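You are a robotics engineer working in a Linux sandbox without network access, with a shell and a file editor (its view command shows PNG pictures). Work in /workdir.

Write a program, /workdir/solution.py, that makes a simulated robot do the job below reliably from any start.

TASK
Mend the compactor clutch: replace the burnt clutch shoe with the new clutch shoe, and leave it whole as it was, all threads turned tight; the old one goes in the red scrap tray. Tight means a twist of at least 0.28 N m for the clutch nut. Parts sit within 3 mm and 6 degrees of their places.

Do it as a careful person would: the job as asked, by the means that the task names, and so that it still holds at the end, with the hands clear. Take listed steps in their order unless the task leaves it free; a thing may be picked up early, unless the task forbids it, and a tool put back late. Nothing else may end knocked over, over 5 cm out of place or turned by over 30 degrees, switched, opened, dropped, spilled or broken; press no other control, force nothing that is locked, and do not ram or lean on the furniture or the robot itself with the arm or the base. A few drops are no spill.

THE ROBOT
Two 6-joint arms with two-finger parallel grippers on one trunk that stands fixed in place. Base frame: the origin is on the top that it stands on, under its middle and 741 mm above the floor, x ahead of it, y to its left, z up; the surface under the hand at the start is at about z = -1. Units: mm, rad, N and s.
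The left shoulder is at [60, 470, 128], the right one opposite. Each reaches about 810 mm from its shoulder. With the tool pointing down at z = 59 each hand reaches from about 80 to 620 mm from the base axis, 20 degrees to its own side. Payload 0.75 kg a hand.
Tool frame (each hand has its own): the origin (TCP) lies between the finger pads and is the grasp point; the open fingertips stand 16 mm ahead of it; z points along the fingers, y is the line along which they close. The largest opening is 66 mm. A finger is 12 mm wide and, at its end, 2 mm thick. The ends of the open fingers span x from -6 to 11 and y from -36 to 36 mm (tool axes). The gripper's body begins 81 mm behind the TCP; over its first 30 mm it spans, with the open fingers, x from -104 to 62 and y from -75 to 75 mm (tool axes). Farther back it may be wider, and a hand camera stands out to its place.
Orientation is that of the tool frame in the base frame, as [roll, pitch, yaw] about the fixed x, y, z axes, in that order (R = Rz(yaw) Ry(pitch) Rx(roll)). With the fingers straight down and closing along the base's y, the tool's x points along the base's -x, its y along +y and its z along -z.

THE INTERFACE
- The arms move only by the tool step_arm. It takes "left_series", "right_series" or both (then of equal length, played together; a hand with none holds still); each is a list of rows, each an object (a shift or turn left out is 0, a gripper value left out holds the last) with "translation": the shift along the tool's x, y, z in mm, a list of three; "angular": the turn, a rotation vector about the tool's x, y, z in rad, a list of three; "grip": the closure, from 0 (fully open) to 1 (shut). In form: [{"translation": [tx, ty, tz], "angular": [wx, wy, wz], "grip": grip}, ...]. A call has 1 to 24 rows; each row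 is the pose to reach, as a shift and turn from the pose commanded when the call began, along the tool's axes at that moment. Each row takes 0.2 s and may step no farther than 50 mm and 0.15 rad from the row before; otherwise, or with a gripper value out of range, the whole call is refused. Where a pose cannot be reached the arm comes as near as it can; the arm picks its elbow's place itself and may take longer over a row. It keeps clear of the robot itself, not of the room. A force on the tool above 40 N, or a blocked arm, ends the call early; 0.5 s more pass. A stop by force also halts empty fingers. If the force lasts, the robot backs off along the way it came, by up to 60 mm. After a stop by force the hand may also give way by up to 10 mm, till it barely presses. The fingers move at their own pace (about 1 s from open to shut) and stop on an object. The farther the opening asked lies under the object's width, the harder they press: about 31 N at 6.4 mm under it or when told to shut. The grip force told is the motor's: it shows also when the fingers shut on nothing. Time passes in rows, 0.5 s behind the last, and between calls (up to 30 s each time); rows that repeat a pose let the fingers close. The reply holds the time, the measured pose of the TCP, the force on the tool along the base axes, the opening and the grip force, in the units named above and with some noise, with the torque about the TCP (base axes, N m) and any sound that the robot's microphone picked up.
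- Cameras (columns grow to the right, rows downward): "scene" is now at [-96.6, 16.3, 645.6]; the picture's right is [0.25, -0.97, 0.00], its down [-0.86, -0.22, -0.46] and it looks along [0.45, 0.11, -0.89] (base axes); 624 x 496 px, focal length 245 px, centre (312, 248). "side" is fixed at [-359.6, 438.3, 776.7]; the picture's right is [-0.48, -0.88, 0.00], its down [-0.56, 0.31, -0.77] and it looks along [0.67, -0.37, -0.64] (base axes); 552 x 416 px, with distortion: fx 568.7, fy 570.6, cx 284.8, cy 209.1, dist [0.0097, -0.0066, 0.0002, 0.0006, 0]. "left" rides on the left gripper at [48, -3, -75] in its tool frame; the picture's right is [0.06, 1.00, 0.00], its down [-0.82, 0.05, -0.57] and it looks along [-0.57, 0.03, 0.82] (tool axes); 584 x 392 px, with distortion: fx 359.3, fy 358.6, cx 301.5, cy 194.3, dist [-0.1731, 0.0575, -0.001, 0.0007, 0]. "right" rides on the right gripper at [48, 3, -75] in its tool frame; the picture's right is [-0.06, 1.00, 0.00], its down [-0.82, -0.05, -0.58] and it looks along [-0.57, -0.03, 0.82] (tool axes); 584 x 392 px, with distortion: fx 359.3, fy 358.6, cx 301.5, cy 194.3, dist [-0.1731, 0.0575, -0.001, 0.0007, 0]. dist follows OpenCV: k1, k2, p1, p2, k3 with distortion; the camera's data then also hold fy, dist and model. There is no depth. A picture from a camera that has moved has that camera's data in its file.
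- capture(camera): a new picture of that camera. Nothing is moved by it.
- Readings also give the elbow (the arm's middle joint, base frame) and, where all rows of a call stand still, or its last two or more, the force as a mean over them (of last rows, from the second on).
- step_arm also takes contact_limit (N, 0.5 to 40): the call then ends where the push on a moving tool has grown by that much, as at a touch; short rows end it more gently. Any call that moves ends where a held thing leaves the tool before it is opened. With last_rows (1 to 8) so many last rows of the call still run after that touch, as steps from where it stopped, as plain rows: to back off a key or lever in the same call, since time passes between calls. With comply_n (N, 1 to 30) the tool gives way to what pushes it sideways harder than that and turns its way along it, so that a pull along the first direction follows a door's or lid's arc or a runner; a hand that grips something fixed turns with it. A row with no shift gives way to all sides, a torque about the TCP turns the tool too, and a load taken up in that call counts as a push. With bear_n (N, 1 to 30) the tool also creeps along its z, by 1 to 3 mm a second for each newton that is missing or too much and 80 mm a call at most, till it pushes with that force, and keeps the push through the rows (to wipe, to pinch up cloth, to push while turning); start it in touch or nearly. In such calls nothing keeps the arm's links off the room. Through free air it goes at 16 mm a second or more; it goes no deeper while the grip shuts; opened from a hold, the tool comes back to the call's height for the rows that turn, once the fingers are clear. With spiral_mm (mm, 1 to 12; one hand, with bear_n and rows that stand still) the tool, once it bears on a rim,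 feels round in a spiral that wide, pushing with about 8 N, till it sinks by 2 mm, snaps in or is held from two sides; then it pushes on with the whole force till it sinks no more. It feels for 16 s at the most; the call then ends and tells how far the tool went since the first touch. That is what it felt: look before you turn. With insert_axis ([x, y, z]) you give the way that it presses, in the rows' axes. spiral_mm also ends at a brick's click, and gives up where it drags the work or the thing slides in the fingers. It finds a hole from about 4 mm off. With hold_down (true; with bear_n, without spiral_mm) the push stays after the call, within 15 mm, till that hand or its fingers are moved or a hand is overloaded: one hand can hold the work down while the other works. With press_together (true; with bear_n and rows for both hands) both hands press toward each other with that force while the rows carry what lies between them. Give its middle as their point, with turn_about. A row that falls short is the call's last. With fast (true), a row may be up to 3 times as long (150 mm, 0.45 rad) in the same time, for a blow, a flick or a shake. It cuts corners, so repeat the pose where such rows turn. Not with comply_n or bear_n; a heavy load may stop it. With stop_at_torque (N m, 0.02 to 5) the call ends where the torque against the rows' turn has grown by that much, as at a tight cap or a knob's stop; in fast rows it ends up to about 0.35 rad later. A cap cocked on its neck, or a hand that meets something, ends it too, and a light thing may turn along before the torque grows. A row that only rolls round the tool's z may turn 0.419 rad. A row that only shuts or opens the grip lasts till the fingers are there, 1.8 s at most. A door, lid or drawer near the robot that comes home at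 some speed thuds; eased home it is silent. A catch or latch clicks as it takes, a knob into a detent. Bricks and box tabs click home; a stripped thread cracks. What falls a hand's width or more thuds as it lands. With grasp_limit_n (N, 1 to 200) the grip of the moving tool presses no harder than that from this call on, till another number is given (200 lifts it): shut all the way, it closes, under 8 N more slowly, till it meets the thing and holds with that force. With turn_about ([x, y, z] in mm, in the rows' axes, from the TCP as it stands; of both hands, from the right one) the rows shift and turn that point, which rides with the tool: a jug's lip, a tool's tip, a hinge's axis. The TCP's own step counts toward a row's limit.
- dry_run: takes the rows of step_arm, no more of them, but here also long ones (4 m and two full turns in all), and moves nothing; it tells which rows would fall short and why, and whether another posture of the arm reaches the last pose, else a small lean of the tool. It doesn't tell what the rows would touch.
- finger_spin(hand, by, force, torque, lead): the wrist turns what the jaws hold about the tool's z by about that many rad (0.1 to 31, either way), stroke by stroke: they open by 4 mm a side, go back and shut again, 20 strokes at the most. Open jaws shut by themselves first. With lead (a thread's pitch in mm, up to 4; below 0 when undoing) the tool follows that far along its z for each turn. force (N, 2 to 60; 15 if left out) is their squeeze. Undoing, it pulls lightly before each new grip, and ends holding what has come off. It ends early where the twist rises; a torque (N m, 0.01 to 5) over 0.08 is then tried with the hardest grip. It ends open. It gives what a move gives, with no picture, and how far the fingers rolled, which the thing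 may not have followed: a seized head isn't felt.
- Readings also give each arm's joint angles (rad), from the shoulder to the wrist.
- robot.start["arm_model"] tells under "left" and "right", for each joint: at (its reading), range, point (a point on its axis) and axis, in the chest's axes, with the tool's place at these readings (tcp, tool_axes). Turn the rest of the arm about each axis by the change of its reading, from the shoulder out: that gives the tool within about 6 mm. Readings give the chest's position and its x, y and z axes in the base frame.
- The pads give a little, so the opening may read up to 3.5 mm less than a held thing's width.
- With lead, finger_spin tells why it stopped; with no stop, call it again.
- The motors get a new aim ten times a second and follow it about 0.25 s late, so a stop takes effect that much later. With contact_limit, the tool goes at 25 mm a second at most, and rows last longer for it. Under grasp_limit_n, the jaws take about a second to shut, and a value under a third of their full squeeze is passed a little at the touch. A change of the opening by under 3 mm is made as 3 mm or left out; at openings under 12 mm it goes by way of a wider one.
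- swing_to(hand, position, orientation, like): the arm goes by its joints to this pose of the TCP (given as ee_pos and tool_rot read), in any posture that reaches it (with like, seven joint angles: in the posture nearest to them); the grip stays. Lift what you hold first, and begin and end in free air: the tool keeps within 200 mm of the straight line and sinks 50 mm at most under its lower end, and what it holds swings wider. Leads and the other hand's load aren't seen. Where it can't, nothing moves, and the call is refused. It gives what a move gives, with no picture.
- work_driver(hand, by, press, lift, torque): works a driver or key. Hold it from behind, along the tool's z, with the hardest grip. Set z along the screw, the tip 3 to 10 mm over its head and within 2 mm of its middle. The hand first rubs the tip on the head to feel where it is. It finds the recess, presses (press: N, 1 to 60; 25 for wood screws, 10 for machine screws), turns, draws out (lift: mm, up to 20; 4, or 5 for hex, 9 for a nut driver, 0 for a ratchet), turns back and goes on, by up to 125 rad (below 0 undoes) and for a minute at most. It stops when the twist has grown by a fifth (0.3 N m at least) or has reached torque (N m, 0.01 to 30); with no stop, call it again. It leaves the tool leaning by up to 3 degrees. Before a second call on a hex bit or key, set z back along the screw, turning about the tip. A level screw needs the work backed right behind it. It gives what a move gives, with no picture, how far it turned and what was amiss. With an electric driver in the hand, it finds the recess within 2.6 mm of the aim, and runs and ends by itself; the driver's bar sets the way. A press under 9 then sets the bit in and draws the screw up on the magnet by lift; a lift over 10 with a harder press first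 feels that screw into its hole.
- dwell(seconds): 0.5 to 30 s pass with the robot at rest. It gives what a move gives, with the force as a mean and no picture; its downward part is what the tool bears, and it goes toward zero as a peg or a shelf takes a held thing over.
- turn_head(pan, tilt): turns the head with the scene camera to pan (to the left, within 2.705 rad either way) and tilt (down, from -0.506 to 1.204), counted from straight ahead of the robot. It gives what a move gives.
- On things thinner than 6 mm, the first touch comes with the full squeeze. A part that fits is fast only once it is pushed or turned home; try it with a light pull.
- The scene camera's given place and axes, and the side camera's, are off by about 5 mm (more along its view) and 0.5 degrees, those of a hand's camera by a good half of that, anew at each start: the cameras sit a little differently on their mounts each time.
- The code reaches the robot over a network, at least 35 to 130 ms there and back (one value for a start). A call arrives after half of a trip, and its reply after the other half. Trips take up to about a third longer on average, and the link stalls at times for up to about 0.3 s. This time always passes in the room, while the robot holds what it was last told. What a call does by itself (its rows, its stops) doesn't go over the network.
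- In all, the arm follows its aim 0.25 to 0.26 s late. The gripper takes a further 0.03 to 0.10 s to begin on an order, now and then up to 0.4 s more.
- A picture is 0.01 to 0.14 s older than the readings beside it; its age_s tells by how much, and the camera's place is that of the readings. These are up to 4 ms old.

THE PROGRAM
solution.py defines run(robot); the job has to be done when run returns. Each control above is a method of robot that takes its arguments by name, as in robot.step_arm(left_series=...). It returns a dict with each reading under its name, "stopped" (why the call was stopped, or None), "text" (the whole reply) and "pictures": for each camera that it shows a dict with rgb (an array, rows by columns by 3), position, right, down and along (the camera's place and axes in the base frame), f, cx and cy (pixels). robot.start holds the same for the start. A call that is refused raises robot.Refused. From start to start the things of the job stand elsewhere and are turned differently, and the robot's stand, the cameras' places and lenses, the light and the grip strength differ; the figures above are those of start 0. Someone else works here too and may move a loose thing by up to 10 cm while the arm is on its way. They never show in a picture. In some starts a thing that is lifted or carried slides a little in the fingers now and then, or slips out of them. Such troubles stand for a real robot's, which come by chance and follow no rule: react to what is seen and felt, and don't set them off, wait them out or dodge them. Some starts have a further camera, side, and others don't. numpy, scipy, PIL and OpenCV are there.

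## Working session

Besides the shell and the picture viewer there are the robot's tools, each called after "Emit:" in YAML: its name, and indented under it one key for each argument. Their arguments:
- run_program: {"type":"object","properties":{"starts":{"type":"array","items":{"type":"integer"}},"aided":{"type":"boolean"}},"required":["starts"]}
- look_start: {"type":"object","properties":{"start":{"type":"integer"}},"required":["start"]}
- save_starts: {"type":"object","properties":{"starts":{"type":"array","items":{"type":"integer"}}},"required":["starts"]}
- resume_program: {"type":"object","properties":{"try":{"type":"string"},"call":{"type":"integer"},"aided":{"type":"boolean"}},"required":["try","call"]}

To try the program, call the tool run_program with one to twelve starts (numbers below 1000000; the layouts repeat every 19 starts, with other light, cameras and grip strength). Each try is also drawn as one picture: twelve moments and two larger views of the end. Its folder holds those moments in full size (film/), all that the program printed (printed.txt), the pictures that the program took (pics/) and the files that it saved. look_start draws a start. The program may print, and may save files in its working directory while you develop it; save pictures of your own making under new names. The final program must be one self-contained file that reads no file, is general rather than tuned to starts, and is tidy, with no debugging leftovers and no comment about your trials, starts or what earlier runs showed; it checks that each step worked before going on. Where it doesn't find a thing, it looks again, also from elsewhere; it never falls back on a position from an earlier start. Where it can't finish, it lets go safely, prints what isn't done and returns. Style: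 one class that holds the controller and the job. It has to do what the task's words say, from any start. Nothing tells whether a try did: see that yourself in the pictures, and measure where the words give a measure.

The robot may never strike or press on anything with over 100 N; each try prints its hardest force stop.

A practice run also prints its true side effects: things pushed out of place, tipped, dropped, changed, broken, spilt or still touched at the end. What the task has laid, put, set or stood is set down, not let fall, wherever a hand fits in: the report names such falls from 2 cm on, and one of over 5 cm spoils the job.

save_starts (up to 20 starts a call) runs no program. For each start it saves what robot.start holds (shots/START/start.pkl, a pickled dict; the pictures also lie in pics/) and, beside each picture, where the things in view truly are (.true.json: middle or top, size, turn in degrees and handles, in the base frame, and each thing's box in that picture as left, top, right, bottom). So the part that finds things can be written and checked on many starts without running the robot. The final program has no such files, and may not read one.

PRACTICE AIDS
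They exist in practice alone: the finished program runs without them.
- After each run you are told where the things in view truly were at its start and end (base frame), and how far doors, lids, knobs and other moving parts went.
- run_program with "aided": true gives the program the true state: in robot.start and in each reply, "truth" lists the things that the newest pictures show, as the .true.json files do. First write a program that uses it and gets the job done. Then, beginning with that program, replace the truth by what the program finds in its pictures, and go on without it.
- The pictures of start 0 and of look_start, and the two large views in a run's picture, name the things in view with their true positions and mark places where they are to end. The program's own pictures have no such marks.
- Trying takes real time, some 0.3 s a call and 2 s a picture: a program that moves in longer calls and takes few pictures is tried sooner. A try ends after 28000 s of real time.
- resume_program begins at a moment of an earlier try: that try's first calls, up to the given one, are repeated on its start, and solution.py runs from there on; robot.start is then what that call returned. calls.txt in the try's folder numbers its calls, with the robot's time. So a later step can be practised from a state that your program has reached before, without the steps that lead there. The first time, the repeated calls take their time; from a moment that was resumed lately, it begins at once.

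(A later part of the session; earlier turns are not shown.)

```bash
cd /workdir && cat src/b_geom.py
```

```text
# ---------------------------------------------------------------- poses (4 x 4 matrices)

def pose(shift=(0, 0, 0), turn=(0, 0, 0)):
    """The pose with this shift and this rotation vector."""
    T = np.eye(4)
    T[:3, :3] = cv2.Rodrigues(np.array(turn, float))[0]
    T[:3, 3] = shift
    return T


def inverse(T):
    I = np.eye(4)
    I[:3, :3] = T[:3, :3].T
    I[:3, 3] = -T[:3, :3].T @ T[:3, 3]
    return I


def apply(T, points):
    return np.asarray(points, float) @ T[:3, :3].T + T[:3, 3]


def turn_of(T):
    return Rotation.from_matrix(T[:3, :3]).as_rotvec()


def twist_of(T):
    """Shift and rotation vector of a pose as six numbers."""
    return np.r_[T[:3, 3], turn_of(T)]


def yaw_of(T):
    return np.arctan2(T[1, 0], T[0, 0])


def tilt_of(T):
    return np.arccos(np.clip(T[2, 2], -1, 1))


def turn_between(a, b):
    """The least rotation vector that takes one direction to another."""
    axis = np.cross(a, b) + [1e-9, 0, 0]
    return axis / np.linalg.norm(axis) * np.arctan2(np.linalg.norm(axis), a @ b)


def wrap(angle, period=2 * np.pi):
    return (angle + period / 2) % period - period / 2


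def heading(angle):
    return np.array([np.cos(angle), np.sin(angle), 0.0])


def upright(place, yaw=0.0):
    return pose(place, (0, 0, yaw))


def downward(place, yaw):
    """Tool pose with the fingers straight down and the camera looking along this yaw."""
    return upright(place, yaw) @ np.diag([-1.0, 1.0, -1.0, 1.0])


def raised(T, height):
    return pose(UP * height) @ T


def apart(places, place):
    """Level distance."""
    return np.linalg.norm(np.asarray(places)[..., :2] - place[:2], axis=-1)


def within(T, half, places):
    """Which places lie in the level rectangle with these half sides about the pose."""
    return (np.abs((places[..., :2] - T[:2, 3]) @ T[:2, :2]) < half).all(-1)


def excess(value):
    return np.maximum(value, 0)


def varied(thing, **changes):
    return SimpleNamespace(**{**vars(thing), **changes})


def skirting(poses, post, radius):
    """The poses of a way, pushed out of a circle about a post as far as the way's ends allow."""
    places = np.array(poses)[:, :3, 3]
    distances = apart(places, post)
    least = np.min([distances[k] + 0.7 * apart(places, places[k]) for k in (0, -1)], axis=0).clip(max=radius)
    shifts = (places - post) * [1, 1, 0] * (excess(least - distances) / (distances + 1e-9))[:, None]
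    return [pose(shift) @ T for shift, T in zip(shifts, poses)]


def between(A, B, share):
    T = A @ pose(turn=turn_of(inverse(A) @ B) * share)
    T[:3, 3] = A[:3, 3] + (B[:3, 3] - A[:3, 3]) * share
    return T


# ---------------------------------------------------------------- arm kinematics

def forward(arm, q):
    """Tool pose at joint angles q, and its Jacobian (shift over turn)."""
    T = np.eye(4)
    points, axes = [], []
    for point, axis, angle in zip(arm.points, arm.axes, q):
        points.append(T[:3, :3] @ point + T[:3, 3])
        axes.append(T[:3, :3] @ axis)
        step = pose(turn=axis * angle)
        step[:3, 3] = point - step[:3, :3] @ point
        T = T @ step
    T = T @ arm.home
    axes = np.array(axes)
    return T, np.vstack([np.cross(axes, T[:3, 3] - np.array(points)).T, axes.T])


def backward(arm, goal, q):
    """Joint angles near q that give the pose, or None if there are none."""
    weight = np.array([1, 1, 1, 200, 200, 200.0])
    q = np.array(q, float)
    for _ in range(40):
        T, J = forward(arm, q)
        error = np.r_[goal[:3, 3] - T[:3, 3], turn_of(goal @ inverse(T))] * weight
        if np.linalg.norm(error) < 0.005:
            return q
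        J = J * weight[:, None]
        step = np.linalg.solve(J.T @ J + np.eye(6), J.T @ error)
        q += step / max(1.0, np.abs(step).max() / 0.4)
    return None


# ---------------------------------------------------------------- pictures

def view_of(picture):
    """A picture made ready for searching."""
    smooth = cv2.GaussianBlur(np.asarray(picture["rgb"], np.float32), (0, 0), 0.7)
    faint = 2.5 * max(1.0, np.median(np.linalg.norm(smooth[:, 1:] - smooth[:, :-1], axis=2)))
    clear = np.zeros(smooth.shape[:2], np.uint8)
    clear[4:-4, 4:-4] = 1
    return SimpleNamespace(
        smooth=smooth, faint=faint, clear=clear, camera=camera_pose(picture),
        focus=np.array([picture["f"], picture.get("fy", picture["f"])]),
        centre=np.array([picture["cx"], picture["cy"]]), dist=picture.get("dist", np.zeros(5)))


def edge_field(view, blur):
    """Per pixel the doubled direction of the nearby edges, of length 1 on a clear edge, and whether it is in sight."""
    dx = cv2.Sobel(view.smooth, cv2.CV_32F, 1, 0) / 8
    dy = cv2.Sobel(view.smooth, cv2.CV_32F, 0, 1) / 8
    xx, yy, xy = (cv2.GaussianBlur((a * b).sum(2), (0, 0), blur) for a, b in ((dx, dx), (dy, dy), (dx, dy)))
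    scale = xx + yy + 3.7 * view.faint ** 2 / blur
    return np.float32(np.dstack([xx - yy, 2 * xy, scale]) * (view.clear / scale)[..., None])


def camera_pose(picture):
    T = np.eye(4)
    axes = np.array([picture["right"], picture["down"], picture["along"]], float).T
    T[:3, :3] = Rotation.from_matrix(axes).as_matrix()
    T[:3, 3] = picture["position"]
    return T


def project(view, points):
    """Pixels of points that are given in the camera's frame."""
    depth = np.maximum(points[..., 2], 1.0)
    x, y = points[..., 0] / depth, points[..., 1] / depth
    k1, k2, p1, p2, k3 = view.dist
    r2 = np.minimum(x * x + y * y, 4.0)
    gain = 1 + r2 * (k1 + r2 * (k2 + r2 * k3))
    u = x * gain + 2 * p1 * x * y + p2 * (r2 + 2 * x * x)
    v = y * gain + 2 * p2 * x * y + p1 * (r2 + 2 * y * y)
    return np.stack([u, v], -1) * view.focus + view.centre


def sample(image, pixels):
    """Interpolated values of the image at an array of pixels."""
    flat = np.asarray(pixels, np.float32).reshape(-1, 2)
    rows = np.resize(flat, ((len(flat) + 999) // 1000 + 1, 1000, 2))
    values = cv2.remap(image, rows, None, cv2.INTER_LINEAR, borderMode=cv2.BORDER_REPLICATE)
    return values.reshape(-1, *image.shape[2:])[:len(flat)].reshape(*pixels.shape[:-1], *image.shape[2:])


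def in_sight(view, pixels):
    """Which pixels lie in the picture and are not masked."""
    height, width = view.clear.shape
    u = np.clip(np.round(pixels[..., 0]), 0, width - 1).astype(int)
    v = np.clip(np.round(pixels[..., 1]), 0, height - 1).astype(int)
    return view.clear[v, u] > 0


def colours_at(view, places, z):
    """The picture's colours at level places, and which of them are in sight."""
    points = np.concatenate([places[..., :2], np.full((*places.shape[:-1], 1), z)], -1)
    seen = apply(inverse(view.camera), points)
    pixels = project(view, seen)
    return sample(view.smooth, pixels), in_sight(view, pixels) & (seen[..., 2] > 20)


def kinds_at(view, z):
    """The table's plan at the level z, sorted by colour. Colours count relative to the table's own."""
    colours, shown = colours_at(view, PLAN, z)
    middle = shown & (apart(PLAN, np.array([200, 0])) < 280)
    tint = np.log((colours + 8) / (np.median(colours[middle], axis=0) + 8))
    red, green, blue = np.moveaxis(tint, -1, 0)
    return SimpleNamespace(
        bare=shown & (tint.std(-1) < 0.055) & (np.abs(green) < 0.5),
        red=shown & (red - green > 0.65), dark=shown & (red < -0.3) & (red - green < 0.45),
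        yellow=shown & (green - blue > 0.35) & (red - green < 0.55) & (green > -0.3))


def difference(view, first):
    """A view that holds 1 where the picture has changed since the first, and 0 elsewhere."""
    change = np.log((view.smooth + 8) / (first.smooth + 8))
    return varied(view, smooth=np.float32(np.abs(change - np.median(change, axis=(0, 1))).max(-1) > 0.15))


def share_around(mask, inner, outer):
    """For each cell of the plan, the share of a ring around it that the mask covers."""
    span = np.arange(-(outer // CELL), outer // CELL + 1) * CELL
    radius = np.hypot(*np.meshgrid(span, span))
    kernel = np.float32((radius >= inner) & (radius <= outer))
    return cv2.filter2D(np.float32(mask), -1, kernel / kernel.sum())


def peaks(score, size, least, count):
    """Indices of the few highest scores that lie more than size cells apart."""
    score, found = score.copy(), []
    while len(found) < count and score.max() > least:
        row, column = np.unravel_index(score.argmax(), score.shape)
        score[max(row - size, 0):row + size + 1, max(column - size, 0):column + size + 1] = least
        found.append((row, column))
    return found


def room_in(mask):
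    """For each cell of the plan, how far it lies inside the mask."""
    return cv2.distanceTransform(np.uint8(mask), cv2.DIST_L2, 5) * CELL


def relief(mask, eye):
    """How high things can be that cover the mask as seen from the eye, if their fronts lean back a little."""
    def covered(places):
        return sample(np.float32(mask), (places - PLAN[0, 0]) / CELL) > 0.5

    outward = PLAN - eye[:2]
    direction = outward / np.linalg.norm(outward, axis=-1, keepdims=True)
    heights, solid = 25.0 * mask, mask
    for z in range(10, 260, 10):
        solid = solid & covered(PLAN + outward * z / (eye[2] - z)) & covered(PLAN - direction * z / 2)
        heights += 10 * solid
    return heights


# ---------------------------------------------------------------- edge models

def ring(radius, z, side="all", centre=(0, 0), half=np.pi):
    """A level circle or arc; side tells whether its near part, its far part or all of it shows."""
    count = int(np.clip(radius * half, 28, 130))
    angle = ((np.arange(count) + 0.5) / count * 2 - 1) * half
    out = np.c_[np.cos(angle), np.sin(angle), np.zeros(count)]
    facing = {"near": 1, "far": -1, "all": 0}[side]
    return out * radius + [*centre, z], np.cross(UP, out), out * facing


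def line(start, end, count, facing=(0, 0, 0)):
    """A straight edge that shows from the side that it is facing."""
    start, end = np.array(start, float), np.array(end, float)
    points = start + (end - start) * ((np.arange(count) + 0.5) / count)[:, None]
    along = (end - start) / np.linalg.norm(end - start)
    return points, np.tile(along, (count, 1)), np.tile(np.array(facing, float), (count, 1))


def shape(edges, solids=(), screens=()):
    """Edges, and upright cylinders (x, y, radius, bottom, top) that may hide them: its own and the room's."""
    points, tangents, facing = (np.concatenate(column) for column in zip(*edges))
    return SimpleNamespace(points=points, tangents=tangents, facing=facing, solids=list(solids), screens=screens)


def moved_edges(T, model):
    return apply(T, model.points), model.tangents @ T[:3, :3].T, model.facing @ T[:3, :3].T


def moved_solids(T, solids):
    """Upright cylinders that stand for the moved ones, also where those are tilted."""
    slant, moved = excess(np.sin(tilt_of(T)) - 0.05), []
    for x, y, radius, bottom, top in solids:
        axis = apply(T, [[x, y, bottom], [x, y, top]])
        moved.append((*axis.mean(0)[:2], np.hypot(radius, slant * (top - bottom) / 2),
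                      axis[:, 2].min() - radius * slant, axis[:, 2].max() + radius * slant))
    return moved


def hidden(points, eye, solids):
    """Which points are behind one of the cylinders as seen from the eye."""
    x, y, radius, bottom, top = np.reshape(solids, (-1, 5)).T[..., None]
    x, y, z = points[:, 0] - x, points[:, 1] - y, points[:, 2]
    dx, dy, dz = (eye - points).T + 1e-9
    low, high = ((bottom + 0.3 - z) / dz).clip(0, 1), ((top - 0.3 - z) / dz).clip(0, 1)
    nearest = (-(x * dx + y * dy) / (dx * dx + dy * dy)).clip(np.minimum(low, high), np.maximum(low, high))
    return ((low != high) & ((x + dx * nearest) ** 2 + (y + dy * nearest) ** 2 < (radius - 0.4) ** 2)).any(0)


def outline(view, model, seen):
    """The model's visible edge points with their pixels and normals; seen is its pose in the camera."""
    eye = inverse(seen)[:3, 3]
    shows = ((eye - model.points) * model.facing).sum(1) >= 0
    shows &= ~hidden(model.points, eye, model.solids)
    shows &= ~hidden(apply(view.camera @ seen, model.points), view.camera[:3, 3], model.screens)
    pixels = project(view, apply(seen, model.points))
    along = project(view, apply(seen, model.points + 0.1 * model.tangents)) - pixels
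    normals = along[:, ::-1] * [-1, 1] / (np.linalg.norm(along, axis=1, keepdims=True) + 1e-9)
    cells = np.floor(pixels[shows] / 2.5) @ [1, 1e4]
    shows = np.flatnonzero(shows)[np.sort(np.unique(cells, return_index=True)[1])]       # crowded ones count once
    return model.points[shows], pixels[shows], normals[shows]


def nearest_edges(view, pixels, normals, reach):
    """For each pixel the offset along its normal to the likeliest edge, and whether there is one."""
    steps = np.arange(-reach - 1, reach + 1.01, 0.5)
    across = pixels[:, None] + normals[:, None] * steps[:, None]
    along = (normals[:, ::-1] * [-1.3, 1.3])[:, None]
    profile = sum(sample(view.smooth, across + k * along) for k in (-1, 0, 1)) / 3
    slope = np.linalg.norm(profile[:, 2:] - profile[:, :-2], axis=2)
    middle, steps = slope[:, 1:-1], steps[2:-2]
    peak = (middle >= slope[:, 2:]) & (middle > slope[:, :-2]) & (middle > view.faint)
    merit = np.where(peak, np.sqrt(middle) * np.exp(-(steps / reach) ** 2), 0)
    best, rows = merit.argmax(1), np.arange(len(pixels))
    before, here, after = (slope[rows, best + k] for k in range(3))
    offset = steps[best] + 0.25 * (before - after) / np.minimum(before - 2 * here + after, -1e-6)
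    return offset, merit.max(1) > 0


def fit_edges(view, model, guess, spread, reaches=(7, 5, 3, 2), pivot=(0, 0, 0)):
    """Refine a model's pose in the camera. spread is the doubt in its six coordinates about the pivot."""
    about = pose(pivot)
    spread = np.array(spread, float)

    def seen_at(x):
        return guess @ about @ pose(x[:3], x[3:]) @ inverse(about)

    x = np.zeros(6)
    fit = SimpleNamespace(seen=guess, support=0.0, count=0, doubt=np.diag(spread ** 2))
    for reach in reaches:
        points, pixels, normals = outline(view, model, seen_at(x))
        shown = in_sight(view, pixels)
        if shown.sum() < 12:
            return fit
        offset, found = nearest_edges(view, pixels[shown], normals[shown], reach)
        points, normals = points[shown][found], normals[shown][found]
        targets = pixels[shown][found] + normals * offset[found, None]

        def misses(x):
            return ((project(view, apply(seen_at(x), points)) - targets) * normals).sum(1)

        for _ in range(4):
            miss = misses(x)
            J = np.array([(misses(x + d) - miss) / d.sum() for d in np.diag([.01] * 3 + [1e-4] * 3)]).T
            weight = 1 / (1 + (miss / (reach / 4)) ** 2) / EDGE_NOISE ** 2
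            information = J.T @ (J * weight[:, None]) + np.diag(spread ** -2)
            x = x - np.linalg.solve(information, J.T @ (weight * miss) + x / spread ** 2)
        count = int((np.abs(misses(x)) < max(0.9, 0.3 * view.focus[0] / apply(guess, pivot)[2])).sum())
        fit = SimpleNamespace(seen=seen_at(x), support=count / shown.sum(), count=count,
                              doubt=np.linalg.inv(information))
    return fit


def edge_scores(view, field, model, guess, shifts):
    """How well the model's edges run along the picture's, at each of the shifts (in its own frame)."""
    points, _, normals = outline(view, model, guess)
    thin, weight = max(1, len(points) // 70), np.sqrt(len(points) / 100)
    points, normals = points[::thin], normals[::thin]
    doubled = np.c_[normals[:, 0] ** 2 - normals[:, 1] ** 2, 2 * normals[:, 0] * normals[:, 1]]
    pixels = project(view, np.float32(apply(guess, points)) + np.float32(shifts @ guess[:3, :3].T)[:, None])
    found = sample(field, pixels)
    shown = np.maximum(found[..., 2].sum(1), 0.6 * len(points) + 1)
    return weight * np.einsum("spk,pk->s", found[..., :2], doubled) / shown


def best_places(places, scores, spacing, count):
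    """Indices of the few best places that lie apart."""
    best = []
    for _ in range(count):
        best.append(scores.argmax())
        scores = np.where(apart(places, places[best[-1]]) < spacing, -1, scores)
    return best


def scan_edges(view, model, guess, shifts):
    """The model's best few poses among the shifts."""
    scores = edge_scores(view, edge_field(view, EDGE_BLUR), model, guess, shifts)
    spacing = 3 * EDGE_BLUR * guess[2, 3] / view.focus[0]
    return [guess @ pose(shifts[k]) for k in best_places(shifts, scores, spacing, 3)]


def grid(radius, step, levels=(0,)):
    """Level shifts within a radius, at each of the heights."""
    span = np.arange(-(radius // step), radius // step + 1) * step
    shifts = np.array(np.meshgrid(span, span, levels), float).reshape(3, -1).T
    return shifts[np.hypot(shifts[:, 0], shifts[:, 1]) <= radius]


# ---------------------------------------------------------------- the hand

def hand_points(gap):
    """Points on the outside of the fingers, the camera and the gripper's body, in the tool's frame."""
    fingers = [(x, side * (gap / 2 + 2.4 + 0.44 * up), FINGERTIP - up)
               for up in range(0, 100, 15) for side in (1, -1) for x in (-1.3 - 0.37 * up, 8.3 + 0.2 * up)]
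    camera = [(x, y, -62) for x in (35, 65) for y in (-22, 0, 22)]
    body = [(x, y, -81) for x in np.linspace(-104, 62, 12) for y in np.linspace(-75, 75, 11)]
    wrist = [(x, y, z) for x in (-45, 0, 45) for y in (-45, 0, 45) for z in (-140, -200)]
    return np.array(fingers + camera + body + wrist)


def finger_edges(gap):
    """The fingers' outlines in the tool's frame."""
    edges = []
    for side in (1, -1):
        near, far, inner, heel, outer = (FINGER + [0, gap / 2, 0]) * [1, side, 1]
        edges += [line(0.85 * near + 0.15 * far, 0.15 * near + 0.85 * far, 14),
                  line(0.97 * far + 0.03 * inner, inner, 30), line(0.97 * heel + 0.03 * outer, outer, 25)]
    return shape(edges)


def mask_fingers(view, mount, gap):
    """Take the fingers out of the part of the picture that is searched."""
    cover = np.zeros_like(view.clear)
    height, width = cover.shape
    for side in (1, -1):
        near, far, inner, heel, outer = (FINGER + [0, gap / 2, 0]) * [1, side, 1]
        corners = [outer, heel, near, far, (far + inner) / 2, inner, inner + 0.15 * (inner - far)]
        pixels = project(view, apply(inverse(mount), corners))
        border = width * (1 + 3 * side)
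        rest = [[pixels[-1, 0], 2 * height], [border, 2 * height], [border, pixels[0, 1] - 30]]
        cv2.fillPoly(cover, [np.round(np.vstack([pixels, rest])).astype(np.int32)], 1)
    view.clear[cv2.dilate(cover, np.ones((7, 7), np.uint8)) > 0] = 0
```

```bash
cd /workdir && ls tools; ls runs | cut -d_ -f1 | uniq -c | tr '\n' ';'; df -h /workdir | tail -1; nproc
```

```text
L.sh
base0.py
bf.py
c1.py
c2.py
d1.py
d2.py
e1.py
e2.py
ef.py
ends.py
fl.py
g1.py
g2.py
g3.py
gf.py
h1.py
jg.sh
k1.py
kin.py
lg.sh
lib.py
mont.py
pm.py
s1.py
s2.py
s3.py
s4.py
s5.py
s6.py
sub.py
sum.sh
t1.py
t2.py
t3.py
t4.py
t5.py
t6.py
tight.py
tw.py
vv.py
      1 003;      1 004;      3 005;      1 006;      1 007;      1 008;      1 009;      1 010;      1 011;      1 012;      1 013;      1 014;      1 015;      1 016;      1 017;     10 018;      1 019;      1 020;      2 021;      1 022;      8 023;      1 024;      1 025;      3 026;      1 027;      8 028;      3 029;      6 030;      9 031;      6 032;      6 033;      4 034;      1 035;      4 036;     12 037;     12 038;      1 039;      2 040;      2 041;      2 042;      4 043;      2 044;      5 045;     12 046;/dev/vda        252G   14G   68G  17% /
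2
```

```bash
cd /workdir && cat src/d_ctrl.py
```

```text
class Trouble(Exception):
    """A step did not work."""


class Lost(Trouble):
    """A step did not work, and trying it again would not help."""


class ClutchJob:
    """The controller of the two arms, and the job."""

    def __init__(self, robot):
        self.robot = robot
        self.reading = robot.start
        self.arms = [self.new_arm(name) for name in ("left", "right")]
        self.arm = None                             # the one that is at work
        self.stack = list(stack_parts())
        self.nut = self.stack[0]
        self.fresh, self.burnt = new_shoe("new shoe"), new_shoe("burnt shoe")
        self.sound = [new_shoe("sound shoe") for _ in range(2)]
        self.parts = self.stack + self.sound + [self.fresh, self.burnt]
        self.stand = stand_model()
        self.clutch = self.clutch_guess = self.tray = self.first_overview = None
        self.threaded = True                        # whether the nut is on its thread
        self.sightings = []
        self.eyes = []                              # where the last few looks were taken from
        self.scene_shift = np.zeros(3)              # from the scene camera's frame to that of the arms
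        self.ground = np.zeros(PLAN.shape[:2])      # heights of all that is no part of the job

    def new_arm(self, name):
        """An arm's model, with all its joints turned back to zero, and its state."""
        start = self.robot.start
        model = start["arm_model"][name]
        joints = [0, 1, 3, 4, 5, 6]
        chest = np.array(start["chest position"])
        axes = np.array(model["axis"])[joints]
        tool = pose(np.array(model["tcp"]) + chest)
        tool[:3, :3] = Rotation.from_matrix(np.array(model["tool_axes"]).T).as_matrix()
        arm = SimpleNamespace(
            name=name, points=np.array(model["point"])[joints] + chest, home=tool,
            axes=axes / np.linalg.norm(axes, axis=1, keepdims=True), joints=joints,
            zero=np.array(model["at"])[joints], limits=np.array(model["range"])[joints],
            offset=np.zeros(6), lag=np.c_[np.zeros(6), FRICTION],
            lag_doubt=np.array([np.diag([6e-3, f / 5]) ** 2 for f in FRICTION]), mount_fit=None,
            holding=None, held=None, grip=None, shut=False, calibrated=False)
        arm.limits = arm.limits - arm.zero[:, None]
        arm.shoulder = arm.points[1]
        self.read_arm(arm)
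        arm.aim = forward(arm, arm.q)[0]
        arm.mount = arm.read_mount = inverse(arm.aim) @ camera_pose(start["pictures"][name])
        return arm

    # ------------------------------------------------------------ readings

    def call(self, control, **arguments):
        """Use a control that moves or waits, and take in its readings."""
        try:
            self.reading = getattr(self.robot, control)(**arguments)
        except self.robot.Refused as refusal:
            raise Trouble(f"{control} was refused: {refusal}")
        for arm in self.arms:
            self.read_arm(arm)
        return self.reading

    def read_arm(self, arm):
        T = pose(self.reading[f"{arm.name}_ee_pos"])
        T[:3, :3] = Rotation.from_euler("xyz", self.reading[f"{arm.name}_tool_rot"]).as_matrix()
        q = np.array(self.reading[f"{arm.name}_joint angles"])[arm.joints] - arm.zero
        exact = backward(arm, T, q)
        arm.q = exact if exact is not None and np.abs(exact - q).max() < 4 * TICK else q
        arm.roll = -(arm.axes[5] @ arm.home[:3, 2]) * (arm.q[5] + arm.zero[5])   # anticlockwise from above
        arm.gap = self.reading[f"{arm.name}_finger_gap"]
        arm.twist = self.reading[f"{arm.name}_torque"][2]
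        arm.force = np.array(self.reading[f"{arm.name}_contact_force"])

    def tool(self, arm):
        """Where the tool truly is."""
        return forward(arm, arm.q + arm.offset)[0]

    def bearing(self, arm, place):
        """The direction from the arm's shoulder to a place."""
        return np.arctan2(place[1] - arm.shoulder[1], place[0] - arm.shoulder[0])

    def tool_yaw(self, arm, T):
        """The tool's yaw, counted so that the wrist need not pass its stop."""
        bearing = self.bearing(arm, apply(T, WRIST))
        return bearing + wrap(yaw_of(T) + np.pi - bearing)

    # ------------------------------------------------------------ motion

    def joints_for(self, arm, goal, near):
        """The joint readings at which the tool is truly at the goal, or None if out of reach."""
        q = backward(arm, goal, near + arm.offset)
        if q is None:
            return None
        q -= arm.offset
        allowed = np.clip(q, arm.limits[:, 0] + 0.04, arm.limits[:, 1] - 0.04)
        return allowed if np.abs(allowed - q).max() < 0.1 and q[2] + arm.zero[2] > 0.33 else None

    def way(self, arm, start, goal, step):
        """Poses along the straight line to the goal."""
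        ends = [(T[:3, 3], self.tool_yaw(arm, T)) for T in (start, goal)]
        leans = [turn_of(T @ inverse(downward(*end))) for T, end in zip((start, goal), ends)]
        shift, turn, lean = ends[1][0] - ends[0][0], ends[1][1] - ends[0][1], leans[1] - leans[0]
        angle = abs(turn) + np.linalg.norm(lean)
        count = int(np.ceil(max(np.linalg.norm(shift) / step, angle / min(0.1, step / 100), 1e-6)))
        return [pose(ends[0][0] + shift * s, leans[0] + lean * s) @ downward((0, 0, 0), ends[0][1] + turn * s)
                for s in np.arange(1, count + 1) / count]

    def follow(self, arm, poses, free=True):
        """Lead the tool through true poses. Each joint is aimed ahead by the lag that its friction causes."""
        q, side, aims = arm.q, np.zeros(6), []
        for goal in poses:
            joints = self.joints_for(arm, goal, q)
            if joints is None and goal is poses[-1]:
                raise Trouble(f"the {arm.name} arm cannot reach {np.round(goal[:3, 3])}")
            if joints is None:
                continue
            before, q = q, joints
            if len(poses) == 1:
                side = np.sign(q - before) * (np.abs(q - before) > 0.55 * TICK)
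            else:
                side = np.clip(side + (q - before) / (0.7 * TICK), -1, 1)
            aims.append(q - arm.lag[:, 0] + arm.lag[:, 1] * side)
        start = arm.q
        for first in range(0, len(aims), 22):
            self.send(arm, [forward(arm, aim)[0] for aim in aims[first:first + 22]])
        if np.linalg.norm(arm.force + UP * self.weight(arm)) < (9 if free else 5.5):
            self.learn_lag(arm, start, side, aims[-1], np.abs(q - before))

    def send(self, arm, aims):
        """Command poses as they are, one a row."""
        rows, last = [], arm.aim
        for aim in aims:
            step = twist_of(inverse(last) @ aim)
            count = int(max(np.linalg.norm(step[:3]) / 48, np.linalg.norm(step[3:]) / 0.14)) + 1
            rows += [between(last, aim, (k + 1) / count) for k in range(count)]
            last = aim
        for first in range(0, len(rows), 23):
            batch = rows[first:first + 23]
            twists = [twist_of(inverse(arm.aim) @ T) for T in batch + batch[-1:]]
            series = [{"translation": t[:3].tolist(), "angular": t[3:].tolist()} for t in twists]
            self.step(arm, series, batch[-1])

    def step(self, arm, series, aim, **options):
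        """Play rows that end at the given aim, and check that they ran and that the load is still held."""
        arm.aim = aim
        reply = self.call("step_arm", **{f"{arm.name}_series": series}, **options)
        stopped = reply["stopped"] or ("it fell short" if "short by" in reply["text"] else None)
        if stopped:
            arm.aim = forward(arm, arm.q)[0]
        part = arm.holding
        if part:
            part.pose = self.tool(arm) @ arm.held
            if arm.gap < arm.grip.hold.width / 2 - 2 or "left the tool" in (stopped or ""):
                self.set_load(arm, None)
                raise Trouble(f"the {part.name} slipped from the fingers")
        if stopped and "torque grew" not in stopped:
            raise Trouble(f"the {arm.name} arm stopped: {stopped}")

    def learn_lag(self, arm, start, side, aim, pace):
        """Update each joint's sag and friction from where it came to rest (a Kalman filter)."""
        moved = arm.q - start
        side = np.where(np.abs(side) > 0.99, side, np.sign(moved) * (np.abs(moved) > 1.5 * TICK))
        arm.lag_doubt[:, 0, 0] += (4e-3 * np.abs(moved).max()) ** 2 + (0.35 * JITTER) ** 2
        arm.lag_doubt[:, 1, 1] += 1e-4 ** 2
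        for j in np.flatnonzero(side):
            row = np.array([1.0, -side[j]])
            doubt = arm.lag_doubt[j]
            gain = doubt @ row / (row @ doubt @ row + JITTER[j] ** 2 + (0.08 * pace[j]) ** 2)
            arm.lag[j] += gain * (arm.q[j] - aim[j] - row @ arm.lag[j])
            arm.lag_doubt[j] = doubt - np.outer(gain, row @ doubt)
        arm.lag[:, 1] = np.clip(arm.lag[:, 1], 0.4 * FRICTION, 2.5 * FRICTION)

    def glide(self, arm, poses):
        """Follow poses through free air, easing in at the end."""
        before = ([self.tool(arm)] + poses)[-2]
        self.follow(arm, poses[:-1] + [between(before, poses[-1], share) for share in (0.65, 0.9, 1.0)])

    def move(self, arm, goal, step=8.0):
        self.glide(arm, self.way(arm, self.tool(arm), goal, step))

    def miss(self, arm, goal):
        """How far the tool is off the goal; its height and its turn count less."""
        T = self.tool(arm)
        return np.linalg.norm(np.r_[(goal[:3, 3] - T[:3, 3]) * [1, 1, 0.5], 40 * turn_of(goal @ inverse(T))])

    def settle(self, arm, goal, enough=0.55):
        for _ in range(7):
            if self.miss(arm, goal) < enough:
                return
            if np.linalg.norm(arm.force + UP * self.weight(arm)) > 16:
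                raise Trouble(f"something is in the way of the {arm.name} hand")
            self.follow(arm, [goal])
            enough *= 1.07

    def lean(self, arm, goal, step=2.5):
        """Aim at a true pose with no allowance for friction, so that the arm pulls towards it like a spring."""
        q = self.joints_for(arm, goal, arm.q)
        if q is None:
            raise Trouble(f"the {arm.name} arm cannot reach {np.round(goal[:3, 3])}")
        aim = forward(arm, q - arm.lag[:, 0])[0]
        count = int(np.linalg.norm(aim[:3, 3] - arm.aim[:3, 3]) / step) + 1
        self.send(arm, [between(arm.aim, aim, (k + 1) / count) for k in range(count)])

    def roll(self, arm, angle, rise=0.0, step=0.4, **options):
        """Turn the wrist alone, clockwise as seen from above."""
        count = int(abs(angle) / step) + 1
        shares = [(k + 1) / count for k in range(count)] + [1.0]
        series = [{"translation": [0, 0, -rise * s], "angular": [0, 0, angle * s]} for s in shares]
        self.step(arm, series, arm.aim @ pose((0, 0, -rise), (0, 0, angle)), **options)

    def set_fingers(self, arm, opening):
        row, arm.shut = {"grip": float(np.clip(1 - opening / OPEN, 0, 1))}, opening == 0
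        self.step(arm, [row] * 3, arm.aim)

    def weight(self, arm):
        return arm.holding.weight if arm.holding else 0.0

    def set_load(self, arm, part):
        """Note what the hand holds, and allow for the sag under its weight."""
        sag = GIVE * forward(arm, arm.q)[1][2] * ((part.weight if part else 0) - self.weight(arm))
        arm.lag[:, 0] -= sag
        arm.lag_doubt[:, 0, 0] += (0.3 * sag) ** 2
        arm.holding, arm.held = part, inverse(self.tool(arm)) @ part.pose if part else None

    # ------------------------------------------------------------ keeping clear

    @property
    def table(self):
        return 0.0 if self.clutch is None else self.clutch[2, 3]

    @property
    def ready_arms(self):
        return [arm for arm in self.arms if arm.calibrated]

    def solids(self, without=None, trunk=True):
        """The robot's trunk, the stand and the parts as upright cylinders."""
        solids = list(TRUNK) if trunk else []
        if self.clutch is not None:
            solids += moved_solids(self.clutch, self.stand.solids)
        for part in self.parts:
            if part is not without and part.pose is not None:
                solids += moved_solids(part.pose, part.model.solids)
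        return np.array(solids, float)

    def surface(self, places, solids, margin=0.0):
        """The level of the topmost known thing at or within a margin of each place."""
        heights = np.zeros(places.shape[:-1])
        if self.clutch is not None:
            heights[within(self.clutch, PLATE_HALF + margin, places)] = PLATE_TOP
        if self.tray is not None:
            heights[within(self.tray, TRAY_HALF + margin, places)] = TRAY_RIM
            heights[within(self.tray, TRAY_HALF - 3 - margin, places)] = TRAY_FLOOR
        offsets = places[..., None, :2] - solids[:, :2]
        covered = (offsets ** 2).sum(-1) < (solids[:, 2] + margin) ** 2
        return np.maximum(heights + self.table, np.where(covered, solids[:, 4], -np.inf).max(-1, initial=-np.inf))

    def headroom(self, points, solids, floor, margin=11):
        """How far the points are above all things; the bare table counts as being floor high."""
        cells = np.clip(np.round((points[:, :2] - PLAN[0, 0]) / CELL), 0, np.array(PLAN.shape[1::-1]) - 1).astype(int)
        heights = np.maximum(self.surface(points, solids, margin) - self.table, self.ground[cells[:, 1], cells[:, 0]])
        return (points[:, 2] - self.table - np.where(heights > max(floor, TRAY_FLOOR + 1), heights, floor)).min()

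    def strain(self, arm, T):
        """How awkward a tool pose is for the arm; infinite if it is out of reach."""
        wrist = apply(T, WRIST)
        stretch, bearing = np.linalg.norm(wrist - arm.shoulder), self.bearing(arm, wrist)
        if not 200 < stretch < 598 or apart(wrist, arm.shoulder) < 140:
            return np.inf
        droop = np.arccos(stretch / (2 * LIMB)) - np.arcsin((wrist - arm.shoulder)[2] / stretch)
        forearm = (heading(bearing) * np.cos(droop) - UP * np.sin(droop)) @ T[:3, :3]
        bend, turn = np.arccos(forearm[2]), wrap(yaw_of(T) + np.pi - bearing)
        roll = abs(turn + wrap(np.arctan2(-forearm[1], -forearm[0]) - turn))
        if max(roll, abs(turn)) > ROLL or not 0.4 < bend < 2.24 or T[:3, 2] @ heading(bearing) > 0.55:
            return np.inf
        past_mast = excess(-np.sign(arm.shoulder[1]) * T[1, 3]) * excess(200 - T[0, 3])
        return excess(stretch - 565) / 10 + excess(260 - stretch) / 30 + 0.3 * roll + past_mast / 3000

    def reaching_up(self, arm, T, height):
        """A tool pose raised by a height. Where the arm would be too short for that, the tool leans outward."""
        high = raised(T, height)
        before, after = (np.linalg.norm(apply(A, WRIST) - arm.shoulder) for A in (T, high))
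        lean = 1.1 * excess(after - max(before, 588)) / np.linalg.norm(WRIST)
        place = high[:3, 3]
        return pose(place, np.cross(heading(self.bearing(arm, place)), UP) * lean) @ pose(-place) @ high

    def travel(self, arm, goal):
        """Go to a true pose on the lowest way that is clear of everything."""
        self.use(arm)
        points, solids = hand_points(arm.gap), self.solids(arm.holding)
        if arm.holding:
            edges = arm.holding.model.points[::3]
            points = np.vstack([points, apply(arm.held, np.vstack([edges, edges * [1, 1, 0], np.zeros(3)]))])
        way = [self.tool(arm)] + self.way(arm, self.tool(arm), goal, 22)
        way = skirting(skirting(way, arm.shoulder, 220), MAST, 170)
        needed = [T[2, 3] + (18 if arm.holding else 13) - self.headroom(apply(T, points), solids, 20) for T in way]
        levels = np.maximum(maximum_filter(needed, 3), [T[2, 3] for T in way])
        levels = np.minimum(np.maximum.accumulate(levels), np.maximum.accumulate(levels[::-1])[::-1])
        over = [self.reaching_up(arm, T, min(level - T[2, 3], 200)) for T, level in zip(way, levels)]
        if levels[0] > way[0][2, 3] + 3:
            straight = downward(over[0][:3, 3], self.tool_yaw(arm, over[0]))
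            self.move(arm, min(over[0], straight, key=lambda T: self.joints_for(arm, T, arm.q) is None))
        self.glide(arm, over[1:])
        if levels[-1] > goal[2, 3] + 1:
            self.move(arm, goal)

    def use(self, arm):
        """Make this arm, or none, the one at work; an idle arm waits aside."""
        if self.arm and self.arm is not arm:
            self.withdraw(self.arm)
        self.arm = arm

    def withdraw(self, arm):
        self.travel(arm, downward((300, 0.95 * arm.shoulder[1], 300), 0))
        self.arm = None
```

```bash
cd /workdir && cat tools/s6.py | head -40; cat tools/lib.py | head -40
```

```text
# s6.py run call part x,y,z : all trials of the tumbled search
exec(open('/workdir/tools/lib.py').read())
run,c,name,P=sys.argv[1],int(sys.argv[2]),sys.argv[3],np.array(eval(sys.argv[4]),float)
j=job(); v=loadv(run,c,j); p=[p for p in j.parts if p.name.startswith(name)][0]; t0=time.time()
S=j.spot(v,p,j.clutch[:3,3]+P+[12,-9,0],40,True); print(len(stances(p,True)),len(S),time.time()-t0)
R=[]
for T in S:
    f=j.measure(v,p,[T],[8,8,8,.2,.2,.2]); R.append((f.count*f.grade,T,f))
for m,T,f in sorted(R,key=lambda r:-r[0])[:12]:
    print((middle_of(p,T)-j.clutch[:3,3]-P).round(),T[:3,2],T[:3,0],'->',(middle_of(p,f.pose)-j.clutch[:3,3]-P).round(),f.pose[:3,2],'g%.2f n%d'%(f.grade,f.count),j.credible(v,p,f),len(outline(v,p.model,f.seen)[0]))
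print(time.time()-t0)
import pickle,glob,sys,time
exec(''.join(open(f).read() for f in sorted(glob.glob('/workdir/src/[a-y]_*.py'))))
np.set_printoptions(precision=2,suppress=True,linewidth=170)
def tile(ims,cols,fn='/workdir/view/a.png'):
    h=max(i.shape[0] for i in ims);w=max(i.shape[1] for i in ims)
    W=np.zeros((h*((len(ims)+cols-1)//cols),w*cols,3),np.uint8)
    for k,i in enumerate(ims): W[h*(k//cols):h*(k//cols)+i.shape[0],w*(k%cols):w*(k%cols)+i.shape[1]]=i
    cv2.imwrite(fn,W)
def job(s=0):
    return ClutchJob(SimpleNamespace(start=pickle.load(open(f'/workdir/shots/{s%19}/start.pkl','rb'))))
def loadv(run,call,j=None):
    d=pickle.load(open(glob.glob(f'/workdir/runs/{run}/p/{call:04d}.pkl')[0],'rb')); rgb=cv2.imdecode(d['png'],1)[...,::-1]
    v=SimpleNamespace(**d); v.rgb=rgb; v.smooth=cv2.GaussianBlur(np.float32(rgb),(0,0),.7); v.clear=np.zeros(rgb.shape[:2],np.uint8); v.clear[4:-4,4:-4]=1
    if 'mount' in d: mask_fingers(v,v.mount,v.gap)
    if j:
        j.clutch,j.tray=v.clutch,v.tray
        for p,T,S in zip(j.parts,v.poses,v.seats): p.pose,p.seat=T,S
    return v
def draw(v,model,seen,sc=2.5,pad=25):
    P,uv,n=outline(v,model,seen); k=in_sight(v,uv); uv=uv[k]; off,f=nearest_edges(v,uv,n[k],2); ok=f&(abs(off)<.9)
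    im=cv2.resize(np.ascontiguousarray(v.rgb[...,::-1]).astype(np.uint8),None,fx=sc,fy=sc,interpolation=cv2.INTER_CUBIC)
    for u,o in zip(uv,ok): cv2.circle(im,tuple(np.round(((u+.5)*sc-.5)*16).astype(int)),14,(0,255,0) if o else (255,0,255),-1,cv2.LINE_AA,4)
    if len(uv):
        lo=np.maximum(uv.min(0)*sc-pad,0).astype(int); hi=(uv.max(0)*sc+pad).astype(int); im=im[lo[1]:hi[1],lo[0]:hi[0]]
    return im[::-1,::-1]
def truth0(s):
    import json
    d=json.load(open(f'/workdir/shots/{s%19}/pics/000_scene.true.json')); L=d if isinstance(d,list) else [v for v in d.values() if isinstance(v,list)][0]
    return {o['name']:o for o in L}
def trace(run):
    out=[]; f=open(f'/workdir/runs/{run}/p/trace.bin','rb')
    while True:
        try: out.append(SimpleNamespace(**pickle.load(f)))
        except EOFError: return out
def plot(x,y,c,xr,yr,t,W=310,H=230,g=10):
    im=np.full((H,W,3),255,np.uint8)
    X=lambda v:int((v-xr[0])/(xr[1]-xr[0])*W); Y=lambda v:int(H-(v-yr[0])/(yr[1]-yr[0])*H)
    for k in range(-10,11): cv2.line(im,(0,Y(g*k)),(W,Y(g*k)),(220,)*3 if k else (0,)*3)
    cv2.line(im,(X(0),0),(X(0),H),(0,)*3)
    for a,b,k in zip(x,y,c): cv2.circle(im,(X(np.clip(a,xr[0],xr[1])),Y(b)),2,k,-1)
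```

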